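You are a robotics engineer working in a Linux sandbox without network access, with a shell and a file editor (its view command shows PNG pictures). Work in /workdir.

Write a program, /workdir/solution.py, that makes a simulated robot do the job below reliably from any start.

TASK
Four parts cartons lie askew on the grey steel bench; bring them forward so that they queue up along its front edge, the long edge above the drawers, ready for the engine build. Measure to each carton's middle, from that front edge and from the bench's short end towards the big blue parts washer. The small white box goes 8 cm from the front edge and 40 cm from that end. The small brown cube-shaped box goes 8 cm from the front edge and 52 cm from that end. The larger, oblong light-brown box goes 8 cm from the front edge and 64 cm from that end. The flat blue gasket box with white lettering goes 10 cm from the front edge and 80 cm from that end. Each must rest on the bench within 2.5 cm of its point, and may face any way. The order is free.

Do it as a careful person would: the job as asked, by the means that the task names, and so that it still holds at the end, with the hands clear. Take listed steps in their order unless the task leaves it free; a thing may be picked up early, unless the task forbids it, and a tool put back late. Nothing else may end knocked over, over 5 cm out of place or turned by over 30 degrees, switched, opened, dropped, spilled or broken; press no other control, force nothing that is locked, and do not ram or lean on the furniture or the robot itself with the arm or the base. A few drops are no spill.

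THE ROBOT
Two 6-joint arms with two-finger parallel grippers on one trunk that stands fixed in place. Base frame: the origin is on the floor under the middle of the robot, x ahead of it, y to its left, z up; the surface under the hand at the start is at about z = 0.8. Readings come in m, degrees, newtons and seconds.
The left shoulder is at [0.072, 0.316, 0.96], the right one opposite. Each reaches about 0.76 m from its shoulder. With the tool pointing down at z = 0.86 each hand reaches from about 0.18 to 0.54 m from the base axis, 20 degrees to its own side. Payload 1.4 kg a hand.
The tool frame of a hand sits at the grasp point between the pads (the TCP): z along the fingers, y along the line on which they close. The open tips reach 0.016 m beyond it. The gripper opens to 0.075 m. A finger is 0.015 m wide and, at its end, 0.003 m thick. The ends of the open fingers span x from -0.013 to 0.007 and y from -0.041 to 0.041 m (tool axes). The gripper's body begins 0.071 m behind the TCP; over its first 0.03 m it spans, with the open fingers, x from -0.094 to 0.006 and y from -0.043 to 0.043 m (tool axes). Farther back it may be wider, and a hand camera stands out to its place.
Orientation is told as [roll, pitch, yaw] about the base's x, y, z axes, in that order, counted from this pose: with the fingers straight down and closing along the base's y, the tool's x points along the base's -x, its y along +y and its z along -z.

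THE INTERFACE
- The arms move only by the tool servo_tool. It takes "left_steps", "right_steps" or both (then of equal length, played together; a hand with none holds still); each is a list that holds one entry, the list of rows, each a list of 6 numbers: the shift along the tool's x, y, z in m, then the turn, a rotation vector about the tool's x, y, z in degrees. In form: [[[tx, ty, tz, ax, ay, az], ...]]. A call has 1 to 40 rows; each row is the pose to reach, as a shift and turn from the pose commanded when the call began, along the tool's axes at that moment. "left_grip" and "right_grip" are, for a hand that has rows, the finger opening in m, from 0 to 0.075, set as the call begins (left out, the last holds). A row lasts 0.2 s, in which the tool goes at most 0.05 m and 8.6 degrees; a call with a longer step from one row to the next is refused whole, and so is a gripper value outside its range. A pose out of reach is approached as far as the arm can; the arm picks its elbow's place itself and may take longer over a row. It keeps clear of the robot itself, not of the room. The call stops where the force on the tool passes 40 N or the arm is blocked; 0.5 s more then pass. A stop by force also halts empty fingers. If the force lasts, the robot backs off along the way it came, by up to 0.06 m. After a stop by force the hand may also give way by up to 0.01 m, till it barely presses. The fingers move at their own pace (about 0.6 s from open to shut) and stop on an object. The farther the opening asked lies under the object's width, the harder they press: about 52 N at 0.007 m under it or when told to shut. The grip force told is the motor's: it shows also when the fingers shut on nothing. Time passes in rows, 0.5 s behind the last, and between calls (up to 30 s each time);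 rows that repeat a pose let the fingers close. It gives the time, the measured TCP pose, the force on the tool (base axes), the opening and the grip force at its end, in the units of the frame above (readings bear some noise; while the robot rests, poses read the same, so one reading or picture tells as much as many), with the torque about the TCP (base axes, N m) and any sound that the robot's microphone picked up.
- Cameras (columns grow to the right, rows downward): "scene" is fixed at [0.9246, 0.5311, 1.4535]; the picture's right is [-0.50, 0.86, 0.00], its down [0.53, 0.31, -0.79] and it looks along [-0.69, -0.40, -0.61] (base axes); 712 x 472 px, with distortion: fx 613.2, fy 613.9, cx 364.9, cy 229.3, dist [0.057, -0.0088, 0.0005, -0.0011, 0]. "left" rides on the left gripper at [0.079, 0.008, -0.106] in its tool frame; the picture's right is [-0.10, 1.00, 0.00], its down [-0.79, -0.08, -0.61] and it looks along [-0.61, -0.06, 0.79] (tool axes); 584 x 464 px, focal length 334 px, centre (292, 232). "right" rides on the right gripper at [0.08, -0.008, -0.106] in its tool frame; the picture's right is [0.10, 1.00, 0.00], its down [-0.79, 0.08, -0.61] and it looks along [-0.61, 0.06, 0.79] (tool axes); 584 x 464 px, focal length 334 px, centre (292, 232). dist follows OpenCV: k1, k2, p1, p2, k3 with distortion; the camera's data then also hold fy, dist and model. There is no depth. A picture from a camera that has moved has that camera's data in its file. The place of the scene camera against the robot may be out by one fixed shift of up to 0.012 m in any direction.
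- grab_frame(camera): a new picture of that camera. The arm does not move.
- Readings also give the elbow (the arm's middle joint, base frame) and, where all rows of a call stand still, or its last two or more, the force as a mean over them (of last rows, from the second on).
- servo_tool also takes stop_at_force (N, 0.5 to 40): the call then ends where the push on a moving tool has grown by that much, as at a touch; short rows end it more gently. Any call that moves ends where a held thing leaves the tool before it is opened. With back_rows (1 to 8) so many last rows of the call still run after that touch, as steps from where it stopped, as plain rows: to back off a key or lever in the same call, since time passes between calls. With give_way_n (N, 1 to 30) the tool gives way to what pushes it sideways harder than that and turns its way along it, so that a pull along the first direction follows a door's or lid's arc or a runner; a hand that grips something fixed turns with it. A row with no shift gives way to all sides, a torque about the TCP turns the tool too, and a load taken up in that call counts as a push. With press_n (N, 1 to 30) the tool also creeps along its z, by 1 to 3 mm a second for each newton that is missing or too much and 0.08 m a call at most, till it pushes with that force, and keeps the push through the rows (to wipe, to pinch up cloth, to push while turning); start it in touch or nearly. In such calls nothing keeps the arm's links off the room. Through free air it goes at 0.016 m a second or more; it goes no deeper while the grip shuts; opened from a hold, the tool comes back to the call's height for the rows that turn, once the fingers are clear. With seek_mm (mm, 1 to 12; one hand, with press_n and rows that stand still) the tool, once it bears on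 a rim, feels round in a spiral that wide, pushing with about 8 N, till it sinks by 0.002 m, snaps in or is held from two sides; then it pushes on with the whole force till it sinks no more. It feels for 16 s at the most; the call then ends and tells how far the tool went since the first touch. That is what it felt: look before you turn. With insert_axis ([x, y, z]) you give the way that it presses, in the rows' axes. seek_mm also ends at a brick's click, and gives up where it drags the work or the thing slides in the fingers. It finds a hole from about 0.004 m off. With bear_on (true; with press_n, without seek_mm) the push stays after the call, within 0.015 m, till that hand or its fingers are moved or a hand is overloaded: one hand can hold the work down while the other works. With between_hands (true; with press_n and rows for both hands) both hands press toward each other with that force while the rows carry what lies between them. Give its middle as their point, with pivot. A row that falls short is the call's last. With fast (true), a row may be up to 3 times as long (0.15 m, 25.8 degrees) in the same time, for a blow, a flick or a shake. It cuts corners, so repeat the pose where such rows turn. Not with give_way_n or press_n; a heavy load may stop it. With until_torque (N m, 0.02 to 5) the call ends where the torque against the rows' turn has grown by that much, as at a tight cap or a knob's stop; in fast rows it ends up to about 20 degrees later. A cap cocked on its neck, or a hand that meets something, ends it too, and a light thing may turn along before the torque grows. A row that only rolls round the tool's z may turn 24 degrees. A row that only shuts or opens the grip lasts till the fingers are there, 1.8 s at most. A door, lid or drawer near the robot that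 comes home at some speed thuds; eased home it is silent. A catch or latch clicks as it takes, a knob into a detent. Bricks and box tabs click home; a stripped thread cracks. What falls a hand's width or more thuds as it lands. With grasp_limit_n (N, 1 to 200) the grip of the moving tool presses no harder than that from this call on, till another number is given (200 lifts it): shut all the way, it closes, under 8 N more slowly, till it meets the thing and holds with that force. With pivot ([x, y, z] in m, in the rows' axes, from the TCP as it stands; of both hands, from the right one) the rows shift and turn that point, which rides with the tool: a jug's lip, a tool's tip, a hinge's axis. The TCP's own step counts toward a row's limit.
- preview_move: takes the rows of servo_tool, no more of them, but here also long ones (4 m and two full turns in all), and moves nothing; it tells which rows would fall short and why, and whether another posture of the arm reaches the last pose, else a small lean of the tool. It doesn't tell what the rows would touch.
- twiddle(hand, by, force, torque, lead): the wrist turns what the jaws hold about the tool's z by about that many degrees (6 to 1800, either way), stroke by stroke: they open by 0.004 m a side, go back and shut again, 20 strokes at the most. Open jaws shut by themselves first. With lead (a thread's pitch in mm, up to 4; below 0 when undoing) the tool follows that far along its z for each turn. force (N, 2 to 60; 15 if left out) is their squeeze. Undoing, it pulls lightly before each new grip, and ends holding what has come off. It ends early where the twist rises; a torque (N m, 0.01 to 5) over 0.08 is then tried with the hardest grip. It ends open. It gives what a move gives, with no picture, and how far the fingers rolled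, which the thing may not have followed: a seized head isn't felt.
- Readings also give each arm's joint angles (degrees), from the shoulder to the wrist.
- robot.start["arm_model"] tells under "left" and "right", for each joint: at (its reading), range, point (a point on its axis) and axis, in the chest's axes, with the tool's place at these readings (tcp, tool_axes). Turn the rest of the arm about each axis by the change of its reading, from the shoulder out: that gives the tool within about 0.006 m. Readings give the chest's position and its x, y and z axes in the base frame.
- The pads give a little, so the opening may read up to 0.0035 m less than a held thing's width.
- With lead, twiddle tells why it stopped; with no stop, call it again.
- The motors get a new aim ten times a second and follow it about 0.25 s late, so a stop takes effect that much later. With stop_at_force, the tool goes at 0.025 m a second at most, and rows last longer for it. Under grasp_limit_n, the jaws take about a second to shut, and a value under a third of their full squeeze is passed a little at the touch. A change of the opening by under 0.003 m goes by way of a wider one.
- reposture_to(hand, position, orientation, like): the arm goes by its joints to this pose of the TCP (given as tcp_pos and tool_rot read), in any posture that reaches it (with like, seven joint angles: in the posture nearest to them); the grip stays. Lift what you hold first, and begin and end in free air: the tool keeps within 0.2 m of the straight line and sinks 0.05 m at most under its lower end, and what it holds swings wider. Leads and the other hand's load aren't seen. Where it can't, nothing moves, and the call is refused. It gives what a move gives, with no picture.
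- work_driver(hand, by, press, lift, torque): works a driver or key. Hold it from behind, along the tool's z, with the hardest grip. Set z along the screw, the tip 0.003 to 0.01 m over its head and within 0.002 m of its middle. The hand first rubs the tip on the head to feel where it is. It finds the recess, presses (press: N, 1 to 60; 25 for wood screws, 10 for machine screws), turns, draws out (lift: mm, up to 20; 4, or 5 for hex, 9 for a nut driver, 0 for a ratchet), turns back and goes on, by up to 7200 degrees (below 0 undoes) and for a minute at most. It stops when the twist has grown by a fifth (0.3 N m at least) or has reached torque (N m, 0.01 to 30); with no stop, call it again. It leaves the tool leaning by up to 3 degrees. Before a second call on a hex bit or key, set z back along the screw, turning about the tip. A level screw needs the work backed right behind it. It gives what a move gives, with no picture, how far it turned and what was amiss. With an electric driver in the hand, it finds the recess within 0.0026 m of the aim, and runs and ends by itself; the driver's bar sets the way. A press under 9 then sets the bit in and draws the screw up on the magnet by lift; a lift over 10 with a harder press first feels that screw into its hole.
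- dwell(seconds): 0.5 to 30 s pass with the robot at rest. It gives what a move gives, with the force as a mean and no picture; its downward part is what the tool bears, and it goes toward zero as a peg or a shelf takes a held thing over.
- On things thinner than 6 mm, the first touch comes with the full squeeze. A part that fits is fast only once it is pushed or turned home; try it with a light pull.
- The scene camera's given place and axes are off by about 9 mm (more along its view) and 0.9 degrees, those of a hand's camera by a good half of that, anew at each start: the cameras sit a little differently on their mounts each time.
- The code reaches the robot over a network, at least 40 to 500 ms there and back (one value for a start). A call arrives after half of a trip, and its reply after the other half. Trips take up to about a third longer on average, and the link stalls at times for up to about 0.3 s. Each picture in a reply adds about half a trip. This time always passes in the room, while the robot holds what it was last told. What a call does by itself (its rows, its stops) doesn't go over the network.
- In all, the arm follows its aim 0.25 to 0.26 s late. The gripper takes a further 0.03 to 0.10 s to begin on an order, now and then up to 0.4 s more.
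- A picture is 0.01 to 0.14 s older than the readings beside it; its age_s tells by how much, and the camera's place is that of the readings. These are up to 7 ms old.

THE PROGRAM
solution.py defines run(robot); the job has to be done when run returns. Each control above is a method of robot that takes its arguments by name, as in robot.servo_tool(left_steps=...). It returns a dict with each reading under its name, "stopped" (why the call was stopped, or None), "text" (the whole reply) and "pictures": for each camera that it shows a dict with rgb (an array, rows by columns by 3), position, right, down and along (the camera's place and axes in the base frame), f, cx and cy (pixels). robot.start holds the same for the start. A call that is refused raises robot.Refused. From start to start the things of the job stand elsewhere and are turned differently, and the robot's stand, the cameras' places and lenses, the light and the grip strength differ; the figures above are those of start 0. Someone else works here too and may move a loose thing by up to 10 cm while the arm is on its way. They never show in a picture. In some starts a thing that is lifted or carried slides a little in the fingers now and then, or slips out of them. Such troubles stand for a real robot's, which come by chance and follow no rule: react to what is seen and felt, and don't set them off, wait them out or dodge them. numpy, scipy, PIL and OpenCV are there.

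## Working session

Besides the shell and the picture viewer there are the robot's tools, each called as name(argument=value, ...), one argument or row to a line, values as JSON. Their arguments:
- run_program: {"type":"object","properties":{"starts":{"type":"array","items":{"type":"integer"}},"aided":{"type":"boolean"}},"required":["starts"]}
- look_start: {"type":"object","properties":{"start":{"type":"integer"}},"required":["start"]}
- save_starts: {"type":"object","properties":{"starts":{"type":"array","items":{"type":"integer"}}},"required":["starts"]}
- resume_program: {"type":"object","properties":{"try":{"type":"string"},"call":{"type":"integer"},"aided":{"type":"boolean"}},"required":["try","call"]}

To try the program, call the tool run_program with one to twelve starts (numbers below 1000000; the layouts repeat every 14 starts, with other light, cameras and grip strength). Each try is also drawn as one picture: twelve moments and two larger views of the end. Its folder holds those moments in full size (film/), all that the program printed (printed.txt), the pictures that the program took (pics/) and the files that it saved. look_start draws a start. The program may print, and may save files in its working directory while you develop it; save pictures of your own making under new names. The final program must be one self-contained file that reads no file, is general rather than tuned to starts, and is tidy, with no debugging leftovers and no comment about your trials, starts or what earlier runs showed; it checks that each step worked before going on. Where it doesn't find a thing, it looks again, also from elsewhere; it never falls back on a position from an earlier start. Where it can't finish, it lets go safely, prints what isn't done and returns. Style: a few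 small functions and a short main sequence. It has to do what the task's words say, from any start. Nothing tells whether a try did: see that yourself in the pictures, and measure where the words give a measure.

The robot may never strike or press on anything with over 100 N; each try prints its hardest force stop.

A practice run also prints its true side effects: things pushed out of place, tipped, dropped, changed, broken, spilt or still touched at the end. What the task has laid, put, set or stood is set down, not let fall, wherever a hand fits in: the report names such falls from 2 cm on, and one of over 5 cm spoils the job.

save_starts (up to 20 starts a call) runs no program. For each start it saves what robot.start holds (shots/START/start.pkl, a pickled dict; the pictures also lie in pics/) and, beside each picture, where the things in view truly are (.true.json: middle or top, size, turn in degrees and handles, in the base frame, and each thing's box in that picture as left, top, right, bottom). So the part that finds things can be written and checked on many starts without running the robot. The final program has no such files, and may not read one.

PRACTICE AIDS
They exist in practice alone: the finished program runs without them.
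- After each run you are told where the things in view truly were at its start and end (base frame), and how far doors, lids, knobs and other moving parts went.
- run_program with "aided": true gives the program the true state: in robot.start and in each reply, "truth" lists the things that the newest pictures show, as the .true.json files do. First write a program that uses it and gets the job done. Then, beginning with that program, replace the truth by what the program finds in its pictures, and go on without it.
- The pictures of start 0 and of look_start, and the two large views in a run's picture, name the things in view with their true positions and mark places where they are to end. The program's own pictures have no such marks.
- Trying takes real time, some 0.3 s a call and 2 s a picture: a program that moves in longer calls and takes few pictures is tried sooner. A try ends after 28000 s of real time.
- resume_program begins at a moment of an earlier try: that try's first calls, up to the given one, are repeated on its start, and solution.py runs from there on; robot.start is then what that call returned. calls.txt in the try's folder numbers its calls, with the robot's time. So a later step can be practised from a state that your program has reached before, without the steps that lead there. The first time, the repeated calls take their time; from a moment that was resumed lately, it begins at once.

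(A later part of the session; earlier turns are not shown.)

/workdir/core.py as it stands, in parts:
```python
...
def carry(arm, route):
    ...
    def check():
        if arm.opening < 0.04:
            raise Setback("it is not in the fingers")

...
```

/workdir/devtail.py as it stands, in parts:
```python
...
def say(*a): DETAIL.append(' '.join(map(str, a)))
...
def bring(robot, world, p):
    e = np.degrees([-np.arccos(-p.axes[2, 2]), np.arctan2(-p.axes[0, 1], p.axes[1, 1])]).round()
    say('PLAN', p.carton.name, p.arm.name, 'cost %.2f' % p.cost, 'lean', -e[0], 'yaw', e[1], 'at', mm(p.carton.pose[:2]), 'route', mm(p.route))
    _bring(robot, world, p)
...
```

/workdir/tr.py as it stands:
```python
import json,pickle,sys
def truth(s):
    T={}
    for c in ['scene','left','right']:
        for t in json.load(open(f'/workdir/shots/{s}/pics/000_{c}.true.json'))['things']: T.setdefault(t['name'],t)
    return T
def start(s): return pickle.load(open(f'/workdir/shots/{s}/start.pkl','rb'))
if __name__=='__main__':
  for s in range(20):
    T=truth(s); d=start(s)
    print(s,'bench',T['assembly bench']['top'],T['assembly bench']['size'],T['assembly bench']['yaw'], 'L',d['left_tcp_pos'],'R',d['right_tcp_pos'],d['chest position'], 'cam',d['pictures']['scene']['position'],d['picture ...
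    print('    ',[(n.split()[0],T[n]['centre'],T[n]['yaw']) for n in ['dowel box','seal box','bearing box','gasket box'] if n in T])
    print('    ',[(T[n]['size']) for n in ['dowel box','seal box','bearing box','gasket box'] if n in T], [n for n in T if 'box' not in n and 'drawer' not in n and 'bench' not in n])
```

```bash
cd /workdir && export OMP_NUM_THREADS=1 OPENBLAS_NUM_THREADS=1; python audit.py runs/015_*; grep -v '^    ' runs/015_start29/detail.txt | grep -v 'reg\|hand 0\|end' | cut -c1-140; python - <<'E'
import pickle
L=pickle.load(open('runs/015_start29/log.pkl','rb'))
j=[i for i,(k,a,r) in enumerate(L) if k=='servo_tool' and r['stopped']]
print(j)
for i in range(j[0]-6,j[0]+8):
    k,a,r=L[i]
    t=[x for x in (r.get('truth') or []) if x['name']=='dowel box']
    print(i,k,r.get('clock'),r.get('left_tcp_pos'),r.get('left_grip_width'),r.get('left_gripper_force'),r.get('left_contact_force'),{x:y for x,y in a.items() if 'steps' not in x},[(x['centre'],x.get('yaw'),x.get('tilt')) for x in t])
print(L[j[0]][2]['text'][:900])
E
```

```text
015_start28 plans 7 setb 1 sweeps 3 F 12 [(102, 'free', [('dowel b', 93)])] []
015_start29 plans 9 setb 1 sweeps 6 F 14 [] ['121:STOP stopped in row 6 (left hand): the held thing left the tool; ']
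SURVEY [ 0.3048  0.6501 -0.005   0.7999] [-1, -11, -8, -9, -13, 0]
LOOK [34,-223]/[36,-223] [141,-66]/[142,-66] [122,21]/[123,21] [130,-5]/[131,-5] sweeps 1 [0.76, 0.61, 0.68, 0.63]
PLAN brown cube left cost 0.54 lean 10.0 yaw -2.0 at [505, 151] route [[-122, -21]]
LOSS
LOOK [34,-223]/[36,-223] [141,-67]/[142,-66] [116,23]/[117,23] [130,-5]/[131,-5] sweeps 1 [0.76, 0.61, 0.68, 0.63]
PLAN light-brown box right cost 0.87 lean 20.0 yaw 15.0 at [523, -57] route [[-141, 67]]
LOOK [34,-223]/[36,-223] [30,-13]/[31,-13] [116,23]/[117,23] [130,-5]/[131,-5] sweeps 1 [0.76, 0.66, 0.69, 0.64]
PLAN white box left cost 0.96 lean nan yaw 91.0 at [513, 245] route [[-130, 5]]
LOSS
LOOK [34,-223]/[36,-223] [30,-13]/[31,-13] [116,23]/[117,23] [125,-5]/[126,-5] sweeps 2 [0.76, 0.66, 0.69, 0.65]
PLAN brown cube left cost 1.54 lean 10.0 yaw -0.0 at [498, 153] route [[-116, -23]]
LOOK [34,-223]/[36,-223] [30,-13]/[31,-13] [1,2]/[3,2] [125,-5]/[126,-5] sweeps 2 [0.76, 0.65, 0.66, 0.61]
PLAN white box left cost 1.34 lean 5.0 yaw 2.0 at [508, 245] route [[-125, 5]]
  SETBACK in move stopped in row 6 (left hand): the held thing left the tool; the commanded pose is now the measured one
LOOK [34,-223]/[36,-223] [30,-13]/[31,-13] [2,2]/[3,2] [91,0]/[92,0] sweeps 3 [0.76, 0.66, 0.66, 0.69]
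PLAN light-brown box right cost 1.60 lean 0.0 yaw -45.0 at [412, -3] route [[-30, 13]]
LOOK [34,-223]/[36,-223] [15,-6]/[16,-6] [2,2]/[3,2] [91,0]/[92,0] sweeps 4 [0.76, 0.66, 0.66, 0.69]
PLAN blue gasket box right cost 0.67 lean 0.0 yaw -0.0 at [435, -374] route [[-34, 223]]
LOOK [1,-1]/[1,-1] [15,-6]/[16,-6] [2,2]/[3,2] [91,0]/[92,0] sweeps 5 [0.8, 0.66, 0.66, 0.69]
PLAN light-brown box left cost 2.57 lean 0.0 yaw 30.0 at [397, 4] route [[-15, 6]]
LOOK [1,0]/[1,-1] [8,-3]/[9,-3] [2,2]/[3,2] [91,0]/[92,0] sweeps 6 [0.8, 0.66, 0.66, 0.69]
PLAN white box left cost 2.94 lean 0.0 yaw -87.0 at [474, 250] route [[-91, 0]]
LOOK [1,0]/[1,-1] [8,-3]/[9,-3] [1,2]/[3,2] [2,0]/[4,-1] sweeps 6 [0.8, 0.67, 0.66, 0.62]
[121]
115 grab_frame None None None None None {'camera': 'scene'} [([0.506, 0.245, 0.812], 92.0, 0)]
116 servo_tool 229.5 [0.501, 0.2457, 0.868] 0.0747 0.0 [-2.9, 0.0, 0.3] {'left_grip': 0.075} [([0.506, 0.245, 0.812], 92.0, 0)]
117 servo_tool 230.9 [0.504, 0.2453, 0.8462] 0.0747 0.0 [0.2, 0.3, 1.4] {} [([0.506, 0.245, 0.812], 92.0, 0)]
118 servo_tool 232.4 [0.505, 0.2455, 0.8248] 0.0747 0.0 [0.0, -0.4, 1.2] {} [([0.506, 0.245, 0.812], 92.0, 0)]
119 servo_tool 235.0 [0.5048, 0.2465, 0.8214] 0.05 15.8 [-4.2, 0.8, 1.3] {'grasp_limit_n': 20, 'left_grip': 0.0} [([0.506, 0.244, 0.813], 92.0, 0)]
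120 servo_tool 236.7 [0.5003, 0.2481, 0.8365] 0.05 15.9 [-6.2, -0.1, -2.4] {} [([0.501, 0.246, 0.827], 92.0, 2)]
121 servo_tool 238.9 [0.4421, 0.2525, 0.8413] 0.0292 0.0 [-2.5, 1.0, 0.2] {} [([0.472, 0.25, 0.812], 93.0, 0)]
122 servo_tool 240.6 [0.4419, 0.2525, 0.8413] 0.0752 0.1 [-2.6, 0.0, -0.9] {'left_grip': 0.075} [([0.472, 0.25, 0.812], 93.0, 0)]
123 servo_tool 241.7 [0.4419, 0.2527, 0.8413] 0.0752 0.1 [-0.1, 0.6, -0.5] {} [([0.472, 0.25, 0.812], 93.0, 0)]
124 servo_tool 243.7 [0.441, 0.2531, 0.9278] 0.0752 0.0 [-4.0, 0.7, -3.7] {} [([0.472, 0.25, 0.812], 93.0, 0)]
125 servo_tool 247.3 [0.1384, 0.4992, 1.0] 0.0752 0.1 [-2.0, -5.0, -3.5] {'left_grip': 0.075} [([0.472, 0.25, 0.812], 93.0, 0)]
126 grab_frame None None None None None {'camera': 'scene'} [([0.472, 0.25, 0.812], 93.0, 0)]
127 servo_tool 254.5 [0.2236, 0.52, 1.041] 0.0752 0.0 [-1.4, -0.6, -1.3] {} [([0.472, 0.25, 0.812], 93.0, 0)]
128 grab_frame None None None None None {'camera': 'left'} [([0.472, 0.25, 0.812], 93.0, 0)]
clock: 238.9
left_tcp_pos: [0.4421, 0.2525, 0.8413]
left_tool_rot: [-1.2, -3.3, 0.8]
left_contact_force: [-2.5, 1.0, 0.2]
left_moment: [0.01, -0.01, -0.04]
left_grip_width: 0.0292
left_gripper_force: 0.0
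left_joint angles: [6.0, 36.7, 0.0, 87.5, 52.4, 89.2, 6.7]
left_elbow: [0.2371, 0.2837, 1.1685]
right_tcp_pos: [0.1416, -0.4986, 1.0007]
right_tool_rot: [0.3, 0.0, -45.3]
right_contact_force: [0.5, -0.8, 0.1]
right_moment: [-0.02, 0.01, -0.01]
right_grip_width: 0.0751
right_gripper_force: 0.1
right_joint angles: [-64.1, -3.3, 0.0, 103.1, 80.3, 89.7, -18.8]
right_elbow: [0.0626, -0.304, 1.2252]
left joints allow a turn about the tool's z of: [130.0, -110.0]
chest position: [0.0, 0.0001, 0.96]
chest axes: [[1.0, 0.0, 0.0], [0.0, 1.0, 0.0], [0.0, 0.0, 1.0]]
stopped in row 6 (left hand): the held thing left the tool; the commanded pose is now the measured one
```

View /workdir/runs/015_start29/film.png

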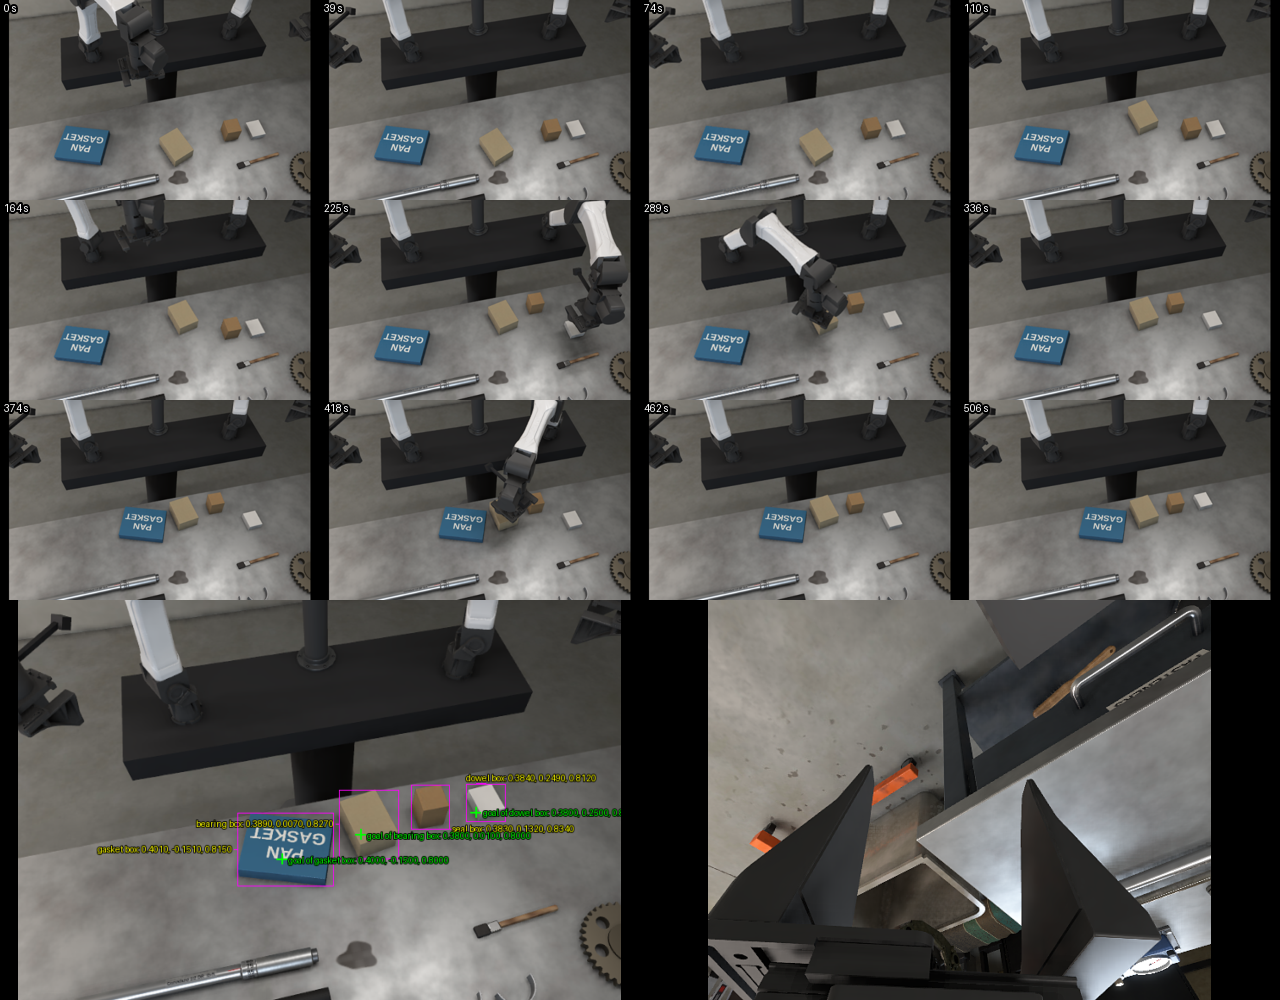

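```bash
cd /workdir && export OMP_NUM_THREADS=1 OPENBLAS_NUM_THREADS=1; sed -i 's/if arm.opening < 0.04:/if arm.opening < 0.045:/' core.py; grep -H PLAN runs/01[1-5]*/detail.txt | awk '{for(i=1;i<=NF;i++) if($i=="lean" && $(i+1)+0>=30) print}' | cut -c1-150; grep -h 'at \[' runs/01[1-5]*/detail.txt | sed 's/.*at \[\([0-9]*\),.*/\1/' | sort -n | tail -5; time python t3.py 1 2 3 | cut -c1-230 | grep -E 'l(3[05]|4[05])|NONE'
```

```text
runs/011_start37/detail.txt:PLAN light-brown box left cost 1.11 lean 30.0 yaw 0.0 at [567, 67] route [[-132, -58]]
runs/012_start13/detail.txt:PLAN light-brown box left cost 1.00 lean 30.0 yaw -15.0 at [537, -15] route [[-154, 69]]
runs/012_start9/detail.txt:PLAN light-brown box left cost 1.14 lean 30.0 yaw -0.0 at [566, 70] route [[-131, -61]]
runs/013_start23/detail.txt:PLAN light-brown box left cost 1.19 lean 30.0 yaw -0.0 at [564, 67] route [[-132, -62]]
580
587
588
590
619
3 brown c@[0.63 0.31] blue ga r l-0 y0 c0.4 r1:0.2 h0.0 | light-b l l20 y0 c0.8 r1:0.3 h0.0 | brown c l l30 y20 c0.8 r1:0.2 h0.0 | white b l l15 y19 c0.9 r1:0.2 h0.0 2.5
6 brown c@[0.64 0.2 ] white b l l15 y-17 c0.9 r1:0.2 h0.0 | light-b r l25 y0 c0.9 r1:0.2 h0.0 | blue ga r l-0 y0 c0.4 r1:0.2 h0.0 | brown c l l40 y-40 c1.1 r1:0.2 h0.0 3.0
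9 brown c@[0.68 0.19] blue ga r l-0 y0 c0.3 r1:0.2 h0.0 | light-b l l25 y-15 c1.0 r1:0.2 h0.0 | white b l l20 y6 c1.0 r1:0.2 h0.0 | brown c l l40 y-25 c1.6 r1:0.2 h0.0 2.8
13 light-b@[0.59 0.08] blue ga r l-0 y0 c0.4 r1:0.2 h0.0 | brown c l l5 y-65 c0.6 r1:0.2 h0.0 | white b l l10 y-70 c0.6 r1:0.2 h0.0 | light-b l l30 y-15 c1.2 r2:0.4 h0.0 3.1
4 brown c@[0.59 0.05] blue ga r l-0 y0 c0.3 r1:0.2 h0.0 | white b l l5 y43 c0.4 r1:0.2 h0.0 | light-b r l25 y15 c2.9 r2:2.1 h0.0 | brown c l l40 y-71 c2.0 r2:0.4 h0.3 3.0
5 brown c@[0.54 0.24] blue ga r l-0 y0 c0.3 r1:0.2 h0.0 | light-b l l-0 y60 c0.6 r1:0.2 h0.0 | white b l l35 y-44 c1.1 r1:0.2 h0.1 | brown c l l15 y-9 c0.6 r1:0.2 h0.0 3.5
10 light-b@[ 0.54 -0.  ] blue ga r l-0 y0 c0.4 r1:0.2 h0.0 | brown c l l5 y43 c0.5 r1:0.2 h0.0 | white b l l15 y-28 c0.5 r1:0.2 h0.0 | light-b l l30 y-15 c2.0 r2:1.2 h0.0 3.4
13 blue ga@[ 0.47 -0.42] brown c l l5 y-65 c0.6 r1:0.2 h0.0 | white b l l10 y-70 c0.6 r1:0.2 h0.0 | light-b l l30 y-15 c1.0 r1:0.2 h0.0 | blue ga r l-0 y0 c0.4 r1:0.2 h0.0 4.2
4 white b@[0.61 0.33] blue ga r l-0 y0 c0.3 r1:0.2 h0.0 | brown c l l15 y-7 c0.6 r1:0.2 h0.0 | light-b r l25 y15 c1.2 r2:0.4 h0.0 | white b l l35 y-48 c1.4 r1:0.2 h0.0 3.0
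9 brown c@[0.67 0.27] blue ga r l-0 y0 c0.3 r1:0.2 h0.0 | light-b l l25 y-15 c1.0 r1:0.2 h0.0 | white b l l20 y6 c1.0 r1:0.2 h0.0 | brown c l l40 y-32 c1.7 r1:0.2 h0.0 2.4
real	1m11.955s
user	2m18.103s
sys	0m0.247s
```

```bash
cd /workdir && cat > devfar.py <<'E'

# ---- dev: first put the cartons far back
_queue = queue_up
def queue_up(robot, arms, world):
    global AIM, ALLOWED
    spots = [c.spot for c in world.cartons]
    for c, s in zip(world.cartons, [(0.185, 0.95), (0.285, 0.72), (0.315, 0.585), (0.31, 0.28)]):
        c.spot = s
    AIM, ALLOWED = 0.018, 0.03
    _queue(robot, arms, world)
    say('PHASE 2')
    AIM, ALLOWED = 0.010, 0.025
    for c, s in zip(world.cartons, spots):
        c.spot, c.moves, c.failed = s, 0, []
    _queue(robot, arms, world)
E
sed -i 's/-np.arccos(-p.axes\[2, 2\])/-np.arccos(min(1, -p.axes[2, 2]))/' devtail.py; cat core.py devtail.py devfar.py > solution.py; python -c "import solution"
```

```text
(no output)
```

run_program(
  starts=[37,34,54],
  aided=true,
)

```text
start 37: the program ran to its end; ended at 1895 s after 739 calls; force stops 1, the hardest at 40 N; side effects: none; picture: runs/016_start37/film.png
truly, at the start (base frame, m): dowel box middle [0.574, 0.346, 0.812], turned -174.0 degrees; assembly bench top [0.71, -0.01, 0.8], turned -90.0 degrees; seal box middle [0.584, 0.227, 0.834], turned -25.0 degrees; bearing box middle [0.562, 0.071, 0.827], turned -70.0 degrees; gasket box middle [0.477, -0.275, 0.815], turned -110.0 degrees
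truly, at the end (base frame, m): dowel box middle [0.424, 0.244, 0.812], turned -174.0 degrees; assembly bench top [0.71, -0.01, 0.8], turned -90.0 degrees; seal box middle [0.441, 0.126, 0.834], turned -24.0 degrees; bearing box middle [0.437, 0.009, 0.827], turned -55.0 degrees; gasket box middle [0.455, -0.146, 0.815], turned -105.0 degrees
truly, parts that move: fastener drawer slides from 0 (shut) to 360 (open) mm: 0 at the start, 0 to 0 on the way, 0 at the end; torque setting grip turns from 0 (shut) to 300 (open) degrees: 200 at the start, 200 to 200 on the way, 200 at the end; tester reset button slides from 0 (shut) to 4 (open) mm: -0 at the start, -0 to -0 on the way, -0 at the end; gasket drawer slides from 0 (shut) to 360 (open) mm: 0 at the start, 0 to 0 on the way, 0 at the end; number 2 connecting rod turns from -28 (shut) to 28 (open) degrees: 28 at the start, 28 to 28 on the way, 28 at the end; number 1 connecting rod turns from -28 (shut) to 28 (open) degrees: 28 at the start, 28 to 28 on the way, 28 at the end
While moving the light-brown box: the fingers have left its lid
While moving the light-brown box: the fingers have left its lid
While moving the white box: it is not where it was seen
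While moving the white box: it is not where it was seen
While moving the light-brown box: the fingers have left its lid
While moving the white box: it is not where it was seen
While moving the white box: it is not where it was seen
While moving the light-brown box: stopped in row 4 (right hand): the force on the tool passed its limit at 40 N (the readings are from after the stop); the commanded pose is now the measured one
While moving the light-brown box: the fingers have left its lid
While moving the white box: it is not where it was seen
While moving the light-brown box: the fingers have left its lid
While moving the white box: it is not where it was seen
While moving the light-brown box: the fingers have left its lid
While moving the white box: it is not where it was seen
While moving the white box: it is not where it was seen
While moving the white box: it is not where it was seen
While moving the white box: it is not where it was seen
While moving the white box: it is not where it was seen
Done: the blue gasket box was last seen 0.6 cm from its point
Done: the light-brown box was last seen 0.6 cm from its point
Done: the brown cube was last seen 1.0 cm from its point
Done: the white box was last seen 0.8 cm from its point

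start 34: the program ran to its end; ended at 2241 s after 873 calls; force stops 0; side effects: none; picture: runs/016_start34/film.png
truly, at the start (base frame, m): dowel box middle [0.567, 0.269, 0.812], turned 163.0 degrees; assembly bench top [0.71, -0.01, 0.8], turned -90.0 degrees; seal box middle [0.548, 0.175, 0.834], turned 44.0 degrees; bearing box middle [0.537, -0.048, 0.827], turned -70.0 degrees; gasket box middle [0.481, -0.362, 0.815], turned -110.0 degrees
truly, at the end (base frame, m): dowel box middle [0.662, 0.369, 0.821], turned 168.0 degrees; assembly bench top [0.71, -0.01, 0.8], turned -90.0 degrees; seal box middle [0.44, 0.125, 0.834], turned 52.0 degrees; bearing box middle [0.63, -0.062, 0.827], turned -50.0 degrees; gasket box middle [0.444, -0.144, 0.815], turned -107.0 degrees
truly, parts that move: fastener drawer slides from 0 (shut) to 360 (open) mm: 0 at the start, 0 to 0 on the way, 0 at the end; torque setting grip turns from 0 (shut) to 300 (open) degrees: 200 at the start, 200 to 200 on the way, 200 at the end; gasket drawer slides from 0 (shut) to 360 (open) mm: 0 at the start, 0 to 0 on the way, 0 at the end; number 2 connecting rod turns from -28 (shut) to 28 (open) degrees: 28 at the start, 28 to 28 on the way, 28 at the end; number 1 connecting rod turns from -28 (shut) to 28 (open) degrees: 28 at the start, 28 to 28 on the way, 28 at the end
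While moving the white box: it is not where it was seen
While moving the white box: it is not where it was seen
While moving the white box: it is not where it was seen
While moving the white box: it is not where it was seen
While moving the white box: it is not where it was seen
While moving the white box: it is not where it was seen
While moving the white box: it is not where it was seen
While moving the white box: the fingers do not get down beside it
While moving the white box: it is not where it was seen
While moving the white box: it is not where it was seen
While moving the white box: the fingers do not get down beside it
While moving the white box: it is not where it was seen
While moving the white box: it is not where it was seen
While moving the white box: it is not where it was seen
While moving the light-brown box: the fingers have left its lid
While moving the light-brown box: the fingers have left its lid
While moving the white box: it is not where it was seen
While moving the light-brown box: the fingers have left its lid
While moving the white box: it is not where it was seen
While moving the light-brown box: the fingers have left its lid
While moving the light-brown box: the fingers have left its lid
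While moving the white box: it is not where it was seen
While moving the light-brown box: the fingers have left its lid
While moving the white box: it is not where it was seen
While moving the light-brown box: the fingers have left its lid
While moving the white box: it is not where it was seen
Done: the blue gasket box was last seen 1.0 cm from its point
Not done: the light-brown box was last seen 21.2 cm from its point
Done: the brown cube was last seen 1.1 cm from its point
Not done: the white box was last seen 28.8 cm from its point

start 54: the program ran to its end; ended at 2104 s after 915 calls; force stops 0; side effects: none; picture: runs/016_start54/film.png
truly, at the start (base frame, m): dowel box middle [0.549, 0.412, 0.812], turned -139.0 degrees; assembly bench top [0.71, 0.04, 0.8], turned -90.0 degrees; seal box middle [0.553, 0.199, 0.834], turned -103.0 degrees; bearing box middle [0.54, 0.046, 0.827], turned -70.0 degrees; gasket box middle [0.479, -0.397, 0.815], turned -110.0 degrees; torque setting grip middle [0.657, -0.149, 0.815], turned to 200.0 degrees (shut 0.0, open 300.0)
truly, at the end (base frame, m): dowel box middle [0.665, 0.424, 0.827], turned -146.0 degrees; assembly bench top [0.71, 0.04, 0.8], turned -90.0 degrees; seal box middle [0.433, 0.175, 0.834], turned -103.0 degrees; bearing box middle [0.436, 0.055, 0.827], turned -82.0 degrees; gasket box middle [0.456, -0.099, 0.815], turned -110.0 degrees
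truly, parts that move: torque setting grip turns from 0 (shut) to 300 (open) degrees: 200 at the start, 200 to 200 on the way, 200 at the end; gasket drawer slides from 0 (shut) to 360 (open) mm: 0 at the start, 0 to 0 on the way, 0 at the end; fastener drawer slides from 0 (shut) to 360 (open) mm: 0 at the start, 0 to 0 on the way, 0 at the end; tester reset button slides from 0 (shut) to 4 (open) mm: -0 at the start, -0 to -0 on the way, -0 at the end; number 2 connecting rod turns from -28 (shut) to 28 (open) degrees: 28 at the start, 28 to 28 on the way, 28 at the end; number 1 connecting rod turns from -28 (shut) to 28 (open) degrees: 28 at the start, 28 to 28 on the way, 28 at the end
While moving the light-brown box: the fingers have left its lid
While moving the white box: stopped in row 6 (left hand): the held thing left the tool; the commanded pose is now the measured one
While moving the light-brown box: the fingers have left its lid
While moving the light-brown box: the fingers have left its lid
While moving the light-brown box: the fingers have left its lid
While moving the light-brown box: the fingers have left its lid
While moving the light-brown box: the fingers have left its lid
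While moving the light-brown box: the fingers have left its lid
While moving the light-brown box: the fingers have left its lid
While moving the light-brown box: the fingers have left its lid
While moving the light-brown box: the fingers have left its lid
While moving the light-brown box: the fingers have left its lid
While moving the light-brown box: the fingers have left its lid
While moving the brown cube: it is not where it was seen
While moving the white box: it is not where it was seen
While moving the white box: it is not where it was seen
While moving the white box: it is not where it was seen
While moving the white box: it is not where it was seen
While moving the white box: it is not where it was seen
While moving the white box: it is not where it was seen
While moving the white box: it is not where it was seen
While moving the white box: it is not where it was seen
While moving the white box: it is not where it was seen
Done: the blue gasket box was last seen 0.6 cm from its point
Done: the light-brown box was last seen 0.8 cm from its point
Done: the brown cube was last seen 0.6 cm from its point
Not done: the white box was last seen 26.4 cm from its point
```

```bash
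cd /workdir && for s in 37 34 54; do echo == $s; grep -v '^    ' runs/016_start$s/detail.txt | grep -v 'reg\|end\|SETBACK' | awk '/^PLAN/{printf "%s ::", $0; next} /hand/{printf " %s", $2; next} /^LOOK/{print " ->", $3,$4,$5; next} {print}' | sed 's/PLAN //; s/ box//; s/cost //; s/route //' | cut -c1-190; done
```

```text
== 37
SURVEY [ 0.356   0.6452 -0.0045  0.7984] [3, 3, -18, -1, -1, 5]
 -> [-73,143]/[-73,141] [-81,164]/[-81,162] [-87,-22]/[-86,-24]
blue gasket right 0.38 lean 10.0 yaw -0.0 at [477, -280] [[60, -25]] :: 0.80 0.79 -> [-73,143]/[-73,141] [-81,164]/[-81,162] [-87,-22]/[-86,-24]
light-brown right 1.22 lean 45.0 yaw 15.0 at [565, 67] [[73, -143]] :: 0.75 0.77 -> [-71,142]/[-71,141] [-81,164]/[-81,162] [-87,-22]/[-86,-24]
white left 1.36 lean 40.0 yaw 6.0 at [578, 342] [[87, 22]] :: 0.75 0.69 -> [-71,142]/[-71,141] [-81,164]/[-81,162] [34,-5]/[6,-4]
light-brown right 2.22 lean 45.0 yaw 15.0 at [566, 66] [[71, -142]] :: 0.73 0.73 -> [-70,142]/[-70,140] [-81,164]/[-81,162] [34,-5]/[6,-4]
white left 2.48 lean 45.0 yaw 1.0 at [699, 359] [[-34, 5]] :: -> [-70,142]/[-70,140] [-81,164]/[-81,162] [31,-5]/[6,-4]
white left 3.45 lean 45.0 yaw 0.0 at [696, 359] [[-31, 5]] :: -> [-70,142]/[-70,140] [-81,164]/[-81,162] [33,-5]/[6,-4]
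light-brown right 4.80 lean 45.0 yaw 45.0 at [567, 66] [[70, -142]] :: 0.75 0.76 -> [-70,142]/[-70,140] [-81,164]/[-81,162] [32,-5]/[6,-4]
white left 6.45 lean 45.0 yaw 1.0 at [697, 359] [[-32, 5]] :: -> [-70,142]/[-70,140] [-81,164]/[-81,162] [32,-5]/[6,-4]
brown cube left 6.94 lean 45.0 yaw -26.0 at [587, 223] [[106, -112], [81, -164]] :: 0.64 0.64 -> [-74,143]/[-74,141] [-1,-3]/[0,-4] [34,-5]/[6,-4]
white left 9.47 lean 45.0 yaw 2.0 at [699, 359] [[-34, 5]] :: -> [-74,142]/[-74,141] [-1,-3]/[0,-4] [33,-5]/[6,-4]
light-brown right 10.18 lean 45.0 yaw -0.0 at [564, 66] [[74, -221], [74, -142]] :: 0.74 0.78 -> [-73,143]/[-73,141] [-1,-3]/[0,-4] [33,-5]/[6,-4]
light-brown right 12.03 lean 45.0 yaw 60.0 at [565, 66] [[73, -221], [73, -143]] :: 0.77 0.77 -> [-73,142]/[-73,140] [-1,-3]/[0,-4] [33,-5]/[6,-4]
white left 12.45 lean 45.0 yaw 1.0 at [698, 359] [[-33, 5]] :: -> [-73,142]/[-73,140] [-1,-3]/[0,-4] [34,-5]/[6,-4]
light-brown right 14.85 lean 45.0 yaw -0.0 at [565, 66] [[73, -221], [73, -142]] :: 0.76 0.73 -> [-72,141]/[-72,140] [-1,-3]/[0,-4] [34,-6]/[6,-4]
white left 15.48 lean 45.0 yaw 2.0 at [699, 358] [[-34, 6]] :: -> [-72,141]/[-72,140] [-1,-3]/[0,-4] [34,-5]/[6,-4]
light-brown right 16.63 lean 45.0 yaw 60.0 at [566, 65] [[72, -221], [72, -141]] :: 0.77 0.78 -> [-72,142]/[-71,140] [-1,-3]/[0,-4] [33,-5]/[6,-4]
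PHASE 2
 -> [133,61]/[134,60] [234,-69]/[235,-69] [265,113]/[236,116]
blue gasket right 0.52 lean 10.0 yaw -0.0 at [538, -305] [[-86, 150]] :: 0.80 0.80 -> [133,61]/[134,60] [234,-69]/[235,-69] [264,114]/[236,116]
white left 1.44 lean 45.0 yaw 1.0 at [698, 359] [[-264, -114]] :: -> [133,61]/[134,60] [234,-69]/[235,-69] [263,114]/[236,116]
light-brown left 2.24 lean 30.0 yaw -0.0 at [566, 66] [[-133, -61]] :: 0.75 0.79 -> [22,-3]/[23,-4] [234,-69]/[235,-69] [265,113]/[236,116]
white left 2.49 lean 45.0 yaw 2.0 at [699, 358] [[-265, -113]] :: -> [22,-3]/[23,-4] [234,-69]/[235,-69] [263,114]/[236,116]
light-brown left 3.84 lean 15.0 yaw -15.0 at [456, 2] [[-22, 3]] :: 0.79 0.80 -> [7,1]/[7,-1] [234,-69]/[235,-69] [264,114]/[236,116]
brown cube left 3.87 lean 45.0 yaw -25.0 at [668, 55] [[-234, 69]] :: 0.58 0.64 -> [7,1]/[7,-1] [10,-2]/[11,-4] [261,114]/[236,116]
white left 5.44 lean 45.0 yaw 1.0 at [695, 359] [[-261, -114]] :: -> [7,1]/[7,-1] [10,-2]/[11,-4] [261,114]/[236,116]
white left 8.44 lean 45.0 yaw 1.0 at [695, 359] [[-261, -114]] :: -> [7,1]/[7,-1] [10,-2]/[11,-4] [261,114]/[236,116]
white left 11.44 lean 45.0 yaw 1.0 at [695, 359] [[-261, -114]] :: -> [7,1]/[7,-1] [10,-2]/[11,-4] [261,114]/[236,116]
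white left 14.44 lean 45.0 yaw 1.0 at [695, 359] [[-261, -114]] :: 0.51 0.46 -> [6,1]/[7,-1] [10,-2]/[11,-4] [-7,-4]/[-6,-6]
== 34
SURVEY [0.3457 0.6536 0.0046 0.8013] [16, -6, -2, 3, 4, 6]
 -> [-99,21]/[-98,22] [-118,110]/[-117,110] [-92,-101]/[-93,-101]
blue gasket right 0.38 lean 10.0 yaw -0.0 at [480, -358] [[55, 63]] :: 0.81 0.79 -> [-99,21]/[-98,22] [-118,110]/[-117,110] [-92,-101]/[-93,-101]
light-brown right 1.14 lean 40.0 yaw 15.0 at [535, -44] [[99, -21]] :: 0.81 0.79 -> [0,4]/[0,3] [-118,110]/[-117,110] [-92,-101]/[-93,-101]
white left 1.58 lean 40.0 yaw -15.0 at [565, 274] [[92, 101]] :: 0.63 0.60 -> [0,3]/[0,3] [-118,110]/[-117,110] [28,-4]/[0,0]
brown cube left 2.18 lean 45.0 yaw -46.0 at [546, 180] [[118, -110]] :: 0.78 0.74 -> [0,4]/[0,3] [6,5]/[5,4] [28,-3]/[0,0]
white left 2.46 lean 45.0 yaw -10.0 at [685, 372] [[-28, 3]] :: 0.46 -> [0,4]/[0,3] [6,5]/[5,4] [28,-3]/[0,0]
white left 3.46 lean 45.0 yaw -9.0 at [685, 372] [[-28, 3]] :: 0.45 -> [0,4]/[0,3] [6,5]/[5,4] [28,-3]/[0,0]
white left 6.46 lean 45.0 yaw -9.0 at [685, 372] [[-28, 3]] :: -> [0,4]/[0,3] [6,5]/[5,4] [28,-3]/[0,0]
white left 9.46 lean 45.0 yaw -9.0 at [685, 372] [[-28, 3]] :: -> [0,4]/[0,3] [6,5]/[5,4] [28,-3]/[0,0]
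white left 12.46 lean 45.0 yaw -9.0 at [685, 372] [[-28, 3]] :: 0.46 -> [0,4]/[0,3] [6,5]/[5,4] [28,-3]/[0,0]
white left 15.46 lean 45.0 yaw -9.0 at [685, 372] [[-28, 3]] :: 0.47 -> [0,4]/[0,3] [6,5]/[5,4] [28,-3]/[0,0]
white left 18.46 lean 45.0 yaw -9.0 at [685, 372] [[-28, 3]] :: 0.43 -> [0,4]/[0,3] [6,5]/[5,4] [28,-3]/[0,0]
white left 21.42 lean 45.0 yaw 6.0 at [685, 372] [[-28, 3]] :: 0.51 0.43 -> [0,4]/[0,3] [6,5]/[5,4] [32,-4]/[2,-1]
white left 24.33 lean 45.0 yaw -9.0 at [689, 371] [[-32, 4]] :: -> [0,4]/[0,3] [6,5]/[5,4] [25,-2]/[2,-1]
white left 26.71 lean 45.0 yaw -27.0 at [682, 373] [[-25, 2]] :: -> [0,4]/[0,3] [6,5]/[5,4] [29,-4]/[2,-1]
white left 29.89 lean 45.0 yaw 5.0 at [686, 371] [[-29, 4]] :: 0.48 0.43 -> [0,4]/[0,3] [6,5]/[5,4] [28,-2]/[2,-1]
white left 32.13 lean 45.0 yaw -28.0 at [685, 373] [[-28, 2]] :: -> [0,4]/[0,3] [6,5]/[5,4] [27,-3]/[2,-1]
PHASE 2
 -> [205,-75]/[205,-77] [241,-59]/[240,-61] [257,117]/[232,119]
blue gasket right 0.53 lean 10.0 yaw -0.0 at [536, -297] [[-87, 151]] :: 0.79 0.80 -> [206,-75]/[205,-77] [241,-59]/[240,-61] [257,118]/[232,119]
white left 1.44 lean 45.0 yaw -10.0 at [684, 372] [[-257, -118]] :: -> [206,-75]/[205,-77] [241,-59]/[240,-61] [256,119]/[232,119]
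white left 2.44 lean 45.0 yaw -14.0 at [684, 373] [[-256, -119]] :: -> [206,-75]/[205,-77] [241,-59]/[240,-61] [258,119]/[232,119]
brown cube left 2.58 lean 45.0 yaw -33.0 at [669, 75] [[-241, 59]] :: 0.66 0.65 -> [205,-76]/[205,-77] [10,-5]/[10,-5] [264,115]/[232,119]
light-brown right 2.71 lean 40.0 yaw 15.0 at [634, -62] [[-154, 98], [-205, 76]] :: 0.82 0.81 -> [206,-74]/[205,-75] [10,-5]/[10,-5] [264,115]/[232,119]
light-brown right 3.71 lean 40.0 yaw 15.0 at [634, -60] [[-154, 97], [-206, 74]] :: 0.83 0.82 -> [205,-74]/[205,-74] [10,-5]/[10,-5] [264,114]/[232,119]
white left 5.43 lean 45.0 yaw -10.0 at [692, 368] [[-264, -114]] :: 0.45 -> [205,-74]/[205,-74] [10,-5]/[10,-5] [264,115]/[232,119]
light-brown right 6.29 lean 45.0 yaw 45.0 at [634, -60] [[-154, 97], [-205, 74]] :: 0.81 0.81 -> [205,-73]/[204,-74] [10,-5]/[10,-5] [264,115]/[232,119]
white left 8.43 lean 45.0 yaw -10.0 at [692, 369] [[-264, -115]] :: -> [205,-73]/[204,-74] [10,-5]/[10,-5] [264,115]/[232,119]
light-brown right 9.34 lean 45.0 yaw -15.0 at [633, -59] [[-154, 96], [-205, 73]] :: 0.72 0.76 -> [202,-72]/[202,-73] [10,-5]/[10,-5] [264,114]/[232,119]
light-brown right 11.41 lean 45.0 yaw 60.0 at [631, -58] [[-152, 96], [-202, 72]] :: 0.78 0.81 -> [202,-72]/[202,-73] [10,-5]/[10,-5] [264,115]/[232,119]
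white left 11.46 lean 45.0 yaw -10.0 at [692, 369] [[-264, -115]] :: -> [202,-72]/[202,-73] [10,-5]/[10,-5] [264,114]/[232,119]
light-brown right 13.46 lean 45.0 yaw -15.0 at [631, -58] [[-152, 96], [-202, 72]] :: 0.75 0.74 -> [200,-71]/[200,-72] [10,-5]/[10,-5] [264,114]/[232,119]
white left 14.46 lean 45.0 yaw -10.0 at [692, 368] [[-264, -114]] :: -> [200,-71]/[200,-72] [10,-5]/[10,-5] [264,115]/[232,119]
light-brown right 15.47 lean 45.0 yaw 60.0 at [629, -57] [[-150, 96], [-200, 71]] :: 0.81 0.78 -> [200,-71]/[200,-72] [10,-5]/[10,-5] [264,115]/[232,119]
white left 17.46 lean 45.0 yaw -10.0 at [692, 369] [[-264, -115]] :: -> [200,-71]/[200,-72] [10,-5]/[10,-5] [264,114]/[232,119]
== 54
SURVEY [0.3479 0.7001 0.0046 0.7997] [-1, 7, -7, -4, 12, 4]
 -> [-96,65]/[-95,66] [-113,84]/[-112,84] [-112,-8]/[-111,-8]
blue gasket right 0.43 lean 10.0 yaw -0.0 at [481, -398] [[56, 149]] :: 0.80 0.79 -> [-96,66]/[-95,66] [-113,84]/[-112,84] [-112,-7]/[-111,-8]
light-brown right 1.28 lean 45.0 yaw 15.0 at [541, 47] [[96, -66]] :: 0.77 0.75 -> [-87,64]/[-86,64] [-113,84]/[-112,84] [-112,-7]/[-111,-8]
white left 1.58 lean 45.0 yaw 41.0 at [547, 414] [[112, 7]] :: 0.72 0.71 -> [-87,64]/[-86,64] [-113,84]/[-112,84] [-52,5]/[-51,3]
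brown cube left 2.24 lean 45.0 yaw -13.0 at [553, 201] [[113, -84]] :: 0.76 0.75 -> [-87,64]/[-86,64] [9,1]/[9,0] [-52,5]/[-51,3]
light-brown right 2.28 lean 45.0 yaw 15.0 at [550, 45] [[87, -64]] :: 0.75 0.74 -> [-78,62]/[-77,61] [9,1]/[9,0] [-52,5]/[-51,3]
white left 2.57 lean 45.0 yaw 38.0 at [608, 426] [[52, -5]] :: 0.71 0.60 -> [-78,61]/[-77,61] [9,1]/[9,0] [5,1]/[5,4]
light-brown left 4.70 lean 45.0 yaw -45.0 at [559, 43] [[78, -61]] :: 0.77 0.76 -> [-78,60]/[-77,60] [9,1]/[9,0] [4,3]/[5,4]
light-brown right 6.09 lean 45.0 yaw 45.0 at [558, 41] [[78, -60]] :: 0.76 0.75 -> [-75,60]/[-75,60] [9,1]/[9,0] [4,2]/[5,4]
light-brown left 8.70 lean 45.0 yaw -45.0 at [561, 42] [[75, -60]] :: 0.76 0.71 -> [-75,57]/[-74,57] [8,1]/[9,0] [3,4]/[5,4]
light-brown right 10.09 lean 45.0 yaw 45.0 at [561, 39] [[75, -57]] :: 0.75 0.76 -> [-73,58]/[-73,58] [9,1]/[9,0] [4,3]/[5,4]
light-brown left 12.70 lean 45.0 yaw -45.0 at [563, 39] [[73, -58]] :: 0.74 0.72 -> [-75,56]/[-74,56] [8,1]/[9,0] [4,3]/[5,4]
light-brown right 14.09 lean 45.0 yaw 45.0 at [561, 37] [[75, -56]] :: 0.75 0.74 -> [-73,57]/[-73,57] [8,1]/[9,0] [3,4]/[5,4]
light-brown left 16.70 lean 45.0 yaw -45.0 at [563, 38] [[73, -57]] :: 0.76 0.69 -> [-72,54]/[-72,54] [9,0]/[9,0] [4,2]/[5,4]
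light-brown right 18.09 lean 45.0 yaw 45.0 at [564, 35] [[72, -54]] :: 0.75 0.75 -> [-70,54]/[-69,54] [8,0]/[9,0] [4,3]/[5,4]
light-brown left 20.70 lean 45.0 yaw -45.0 at [566, 35] [[70, -54]] :: 0.75 0.72 -> [-70,51]/[-70,51] [9,1]/[9,0] [3,3]/[5,4]
light-brown right 22.09 lean 45.0 yaw 45.0 at [566, 32] [[70, -51]] :: 0.76 0.76 -> [-68,51]/[-67,51] [8,0]/[9,0] [4,3]/[5,4]
PHASE 2
 -> [138,-28]/[138,-29] [244,-63]/[244,-65] [234,123]/[235,124]
blue gasket right 0.66 lean 15.0 yaw -0.0 at [539, -248] [[-88, 148]] :: 0.79 0.77 -> [138,-28]/[138,-29] [244,-63]/[244,-65] [234,122]/[235,124]
light-brown left 1.25 lean 30.0 yaw -30.0 at [568, 33] [[-103, 44], [-138, 28]] :: 0.75 0.71 -> [24,-17]/[25,-16] [244,-63]/[244,-65] [234,122]/[235,124]
brown cube left 1.26 lean 45.0 yaw -13.0 at [674, 117] [[-244, 63]] :: 0.73 0.76 -> [24,-17]/[25,-16] [13,-4]/[13,-4] [235,122]/[235,124]
brown cube left 1.33 lean 0.0 yaw -13.0 at [443, 176] [[-13, 4]] :: -> [24,-17]/[25,-16] [-37,-47]/[-37,-46] [233,124]/[235,124]
white left 1.40 lean 40.0 yaw 31.0 at [663, 424] [[-233, -124]] :: -> [25,-17]/[25,-16] [-37,-47]/[-37,-46] [234,124]/[235,124]
white left 2.39 lean 40.0 yaw 30.0 at [663, 424] [[-234, -124]] :: -> [25,-17]/[25,-16] [-37,-47]/[-37,-46] [232,126]/[235,124]
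brown cube left 2.56 lean 0.0 yaw 78.0 at [393, 133] [[37, 47]] :: 0.77 0.73 -> [25,-17]/[25,-16] [3,-6]/[3,-5] [232,126]/[235,124]
light-brown left 2.76 lean 10.0 yaw -0.0 at [456, 44] [[-25, 17]] :: 0.79 0.79 -> [14,-9]/[14,-8] [3,-6]/[3,-5] [232,126]/[235,124]
light-brown left 3.07 lean 0.0 yaw 45.0 at [445, 51] [[-14, 9]] :: 0.75 0.74 -> [6,-6]/[6,-5] [3,-6]/[3,-5] [232,126]/[235,124]
white left 5.39 lean 40.0 yaw 32.0 at [662, 426] [[-232, -126]] :: -> [6,-6]/[6,-5] [3,-6]/[3,-5] [232,126]/[235,124]
white left 8.39 lean 40.0 yaw 32.0 at [662, 426] [[-232, -126]] :: -> [6,-6]/[6,-5] [3,-6]/[3,-5] [232,126]/[235,124]
white left 11.40 lean 40.0 yaw 32.0 at [662, 427] [[-232, -126]] :: -> [6,-6]/[6,-5] [3,-6]/[3,-5] [232,126]/[235,124]
white left 14.39 lean 40.0 yaw 32.0 at [662, 427] [[-232, -126]] :: -> [6,-6]/[6,-5] [2,-6]/[3,-5] [233,125]/[235,124]
white left 17.39 lean 40.0 yaw 31.0 at [662, 425] [[-233, -125]] :: -> [6,-6]/[6,-5] [3,-6]/[3,-5] [232,126]/[235,124]
white left 20.37 lean 40.0 yaw 18.0 at [662, 426] [[-232, -126]] :: -> [6,-6]/[6,-5] [3,-6]/[3,-5] [232,126]/[235,124]
white left 23.26 lean 40.0 yaw 32.0 at [661, 427] [[-232, -126]] :: -> [6,-6]/[6,-5] [2,-6]/[3,-5] [232,126]/[235,124]
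```

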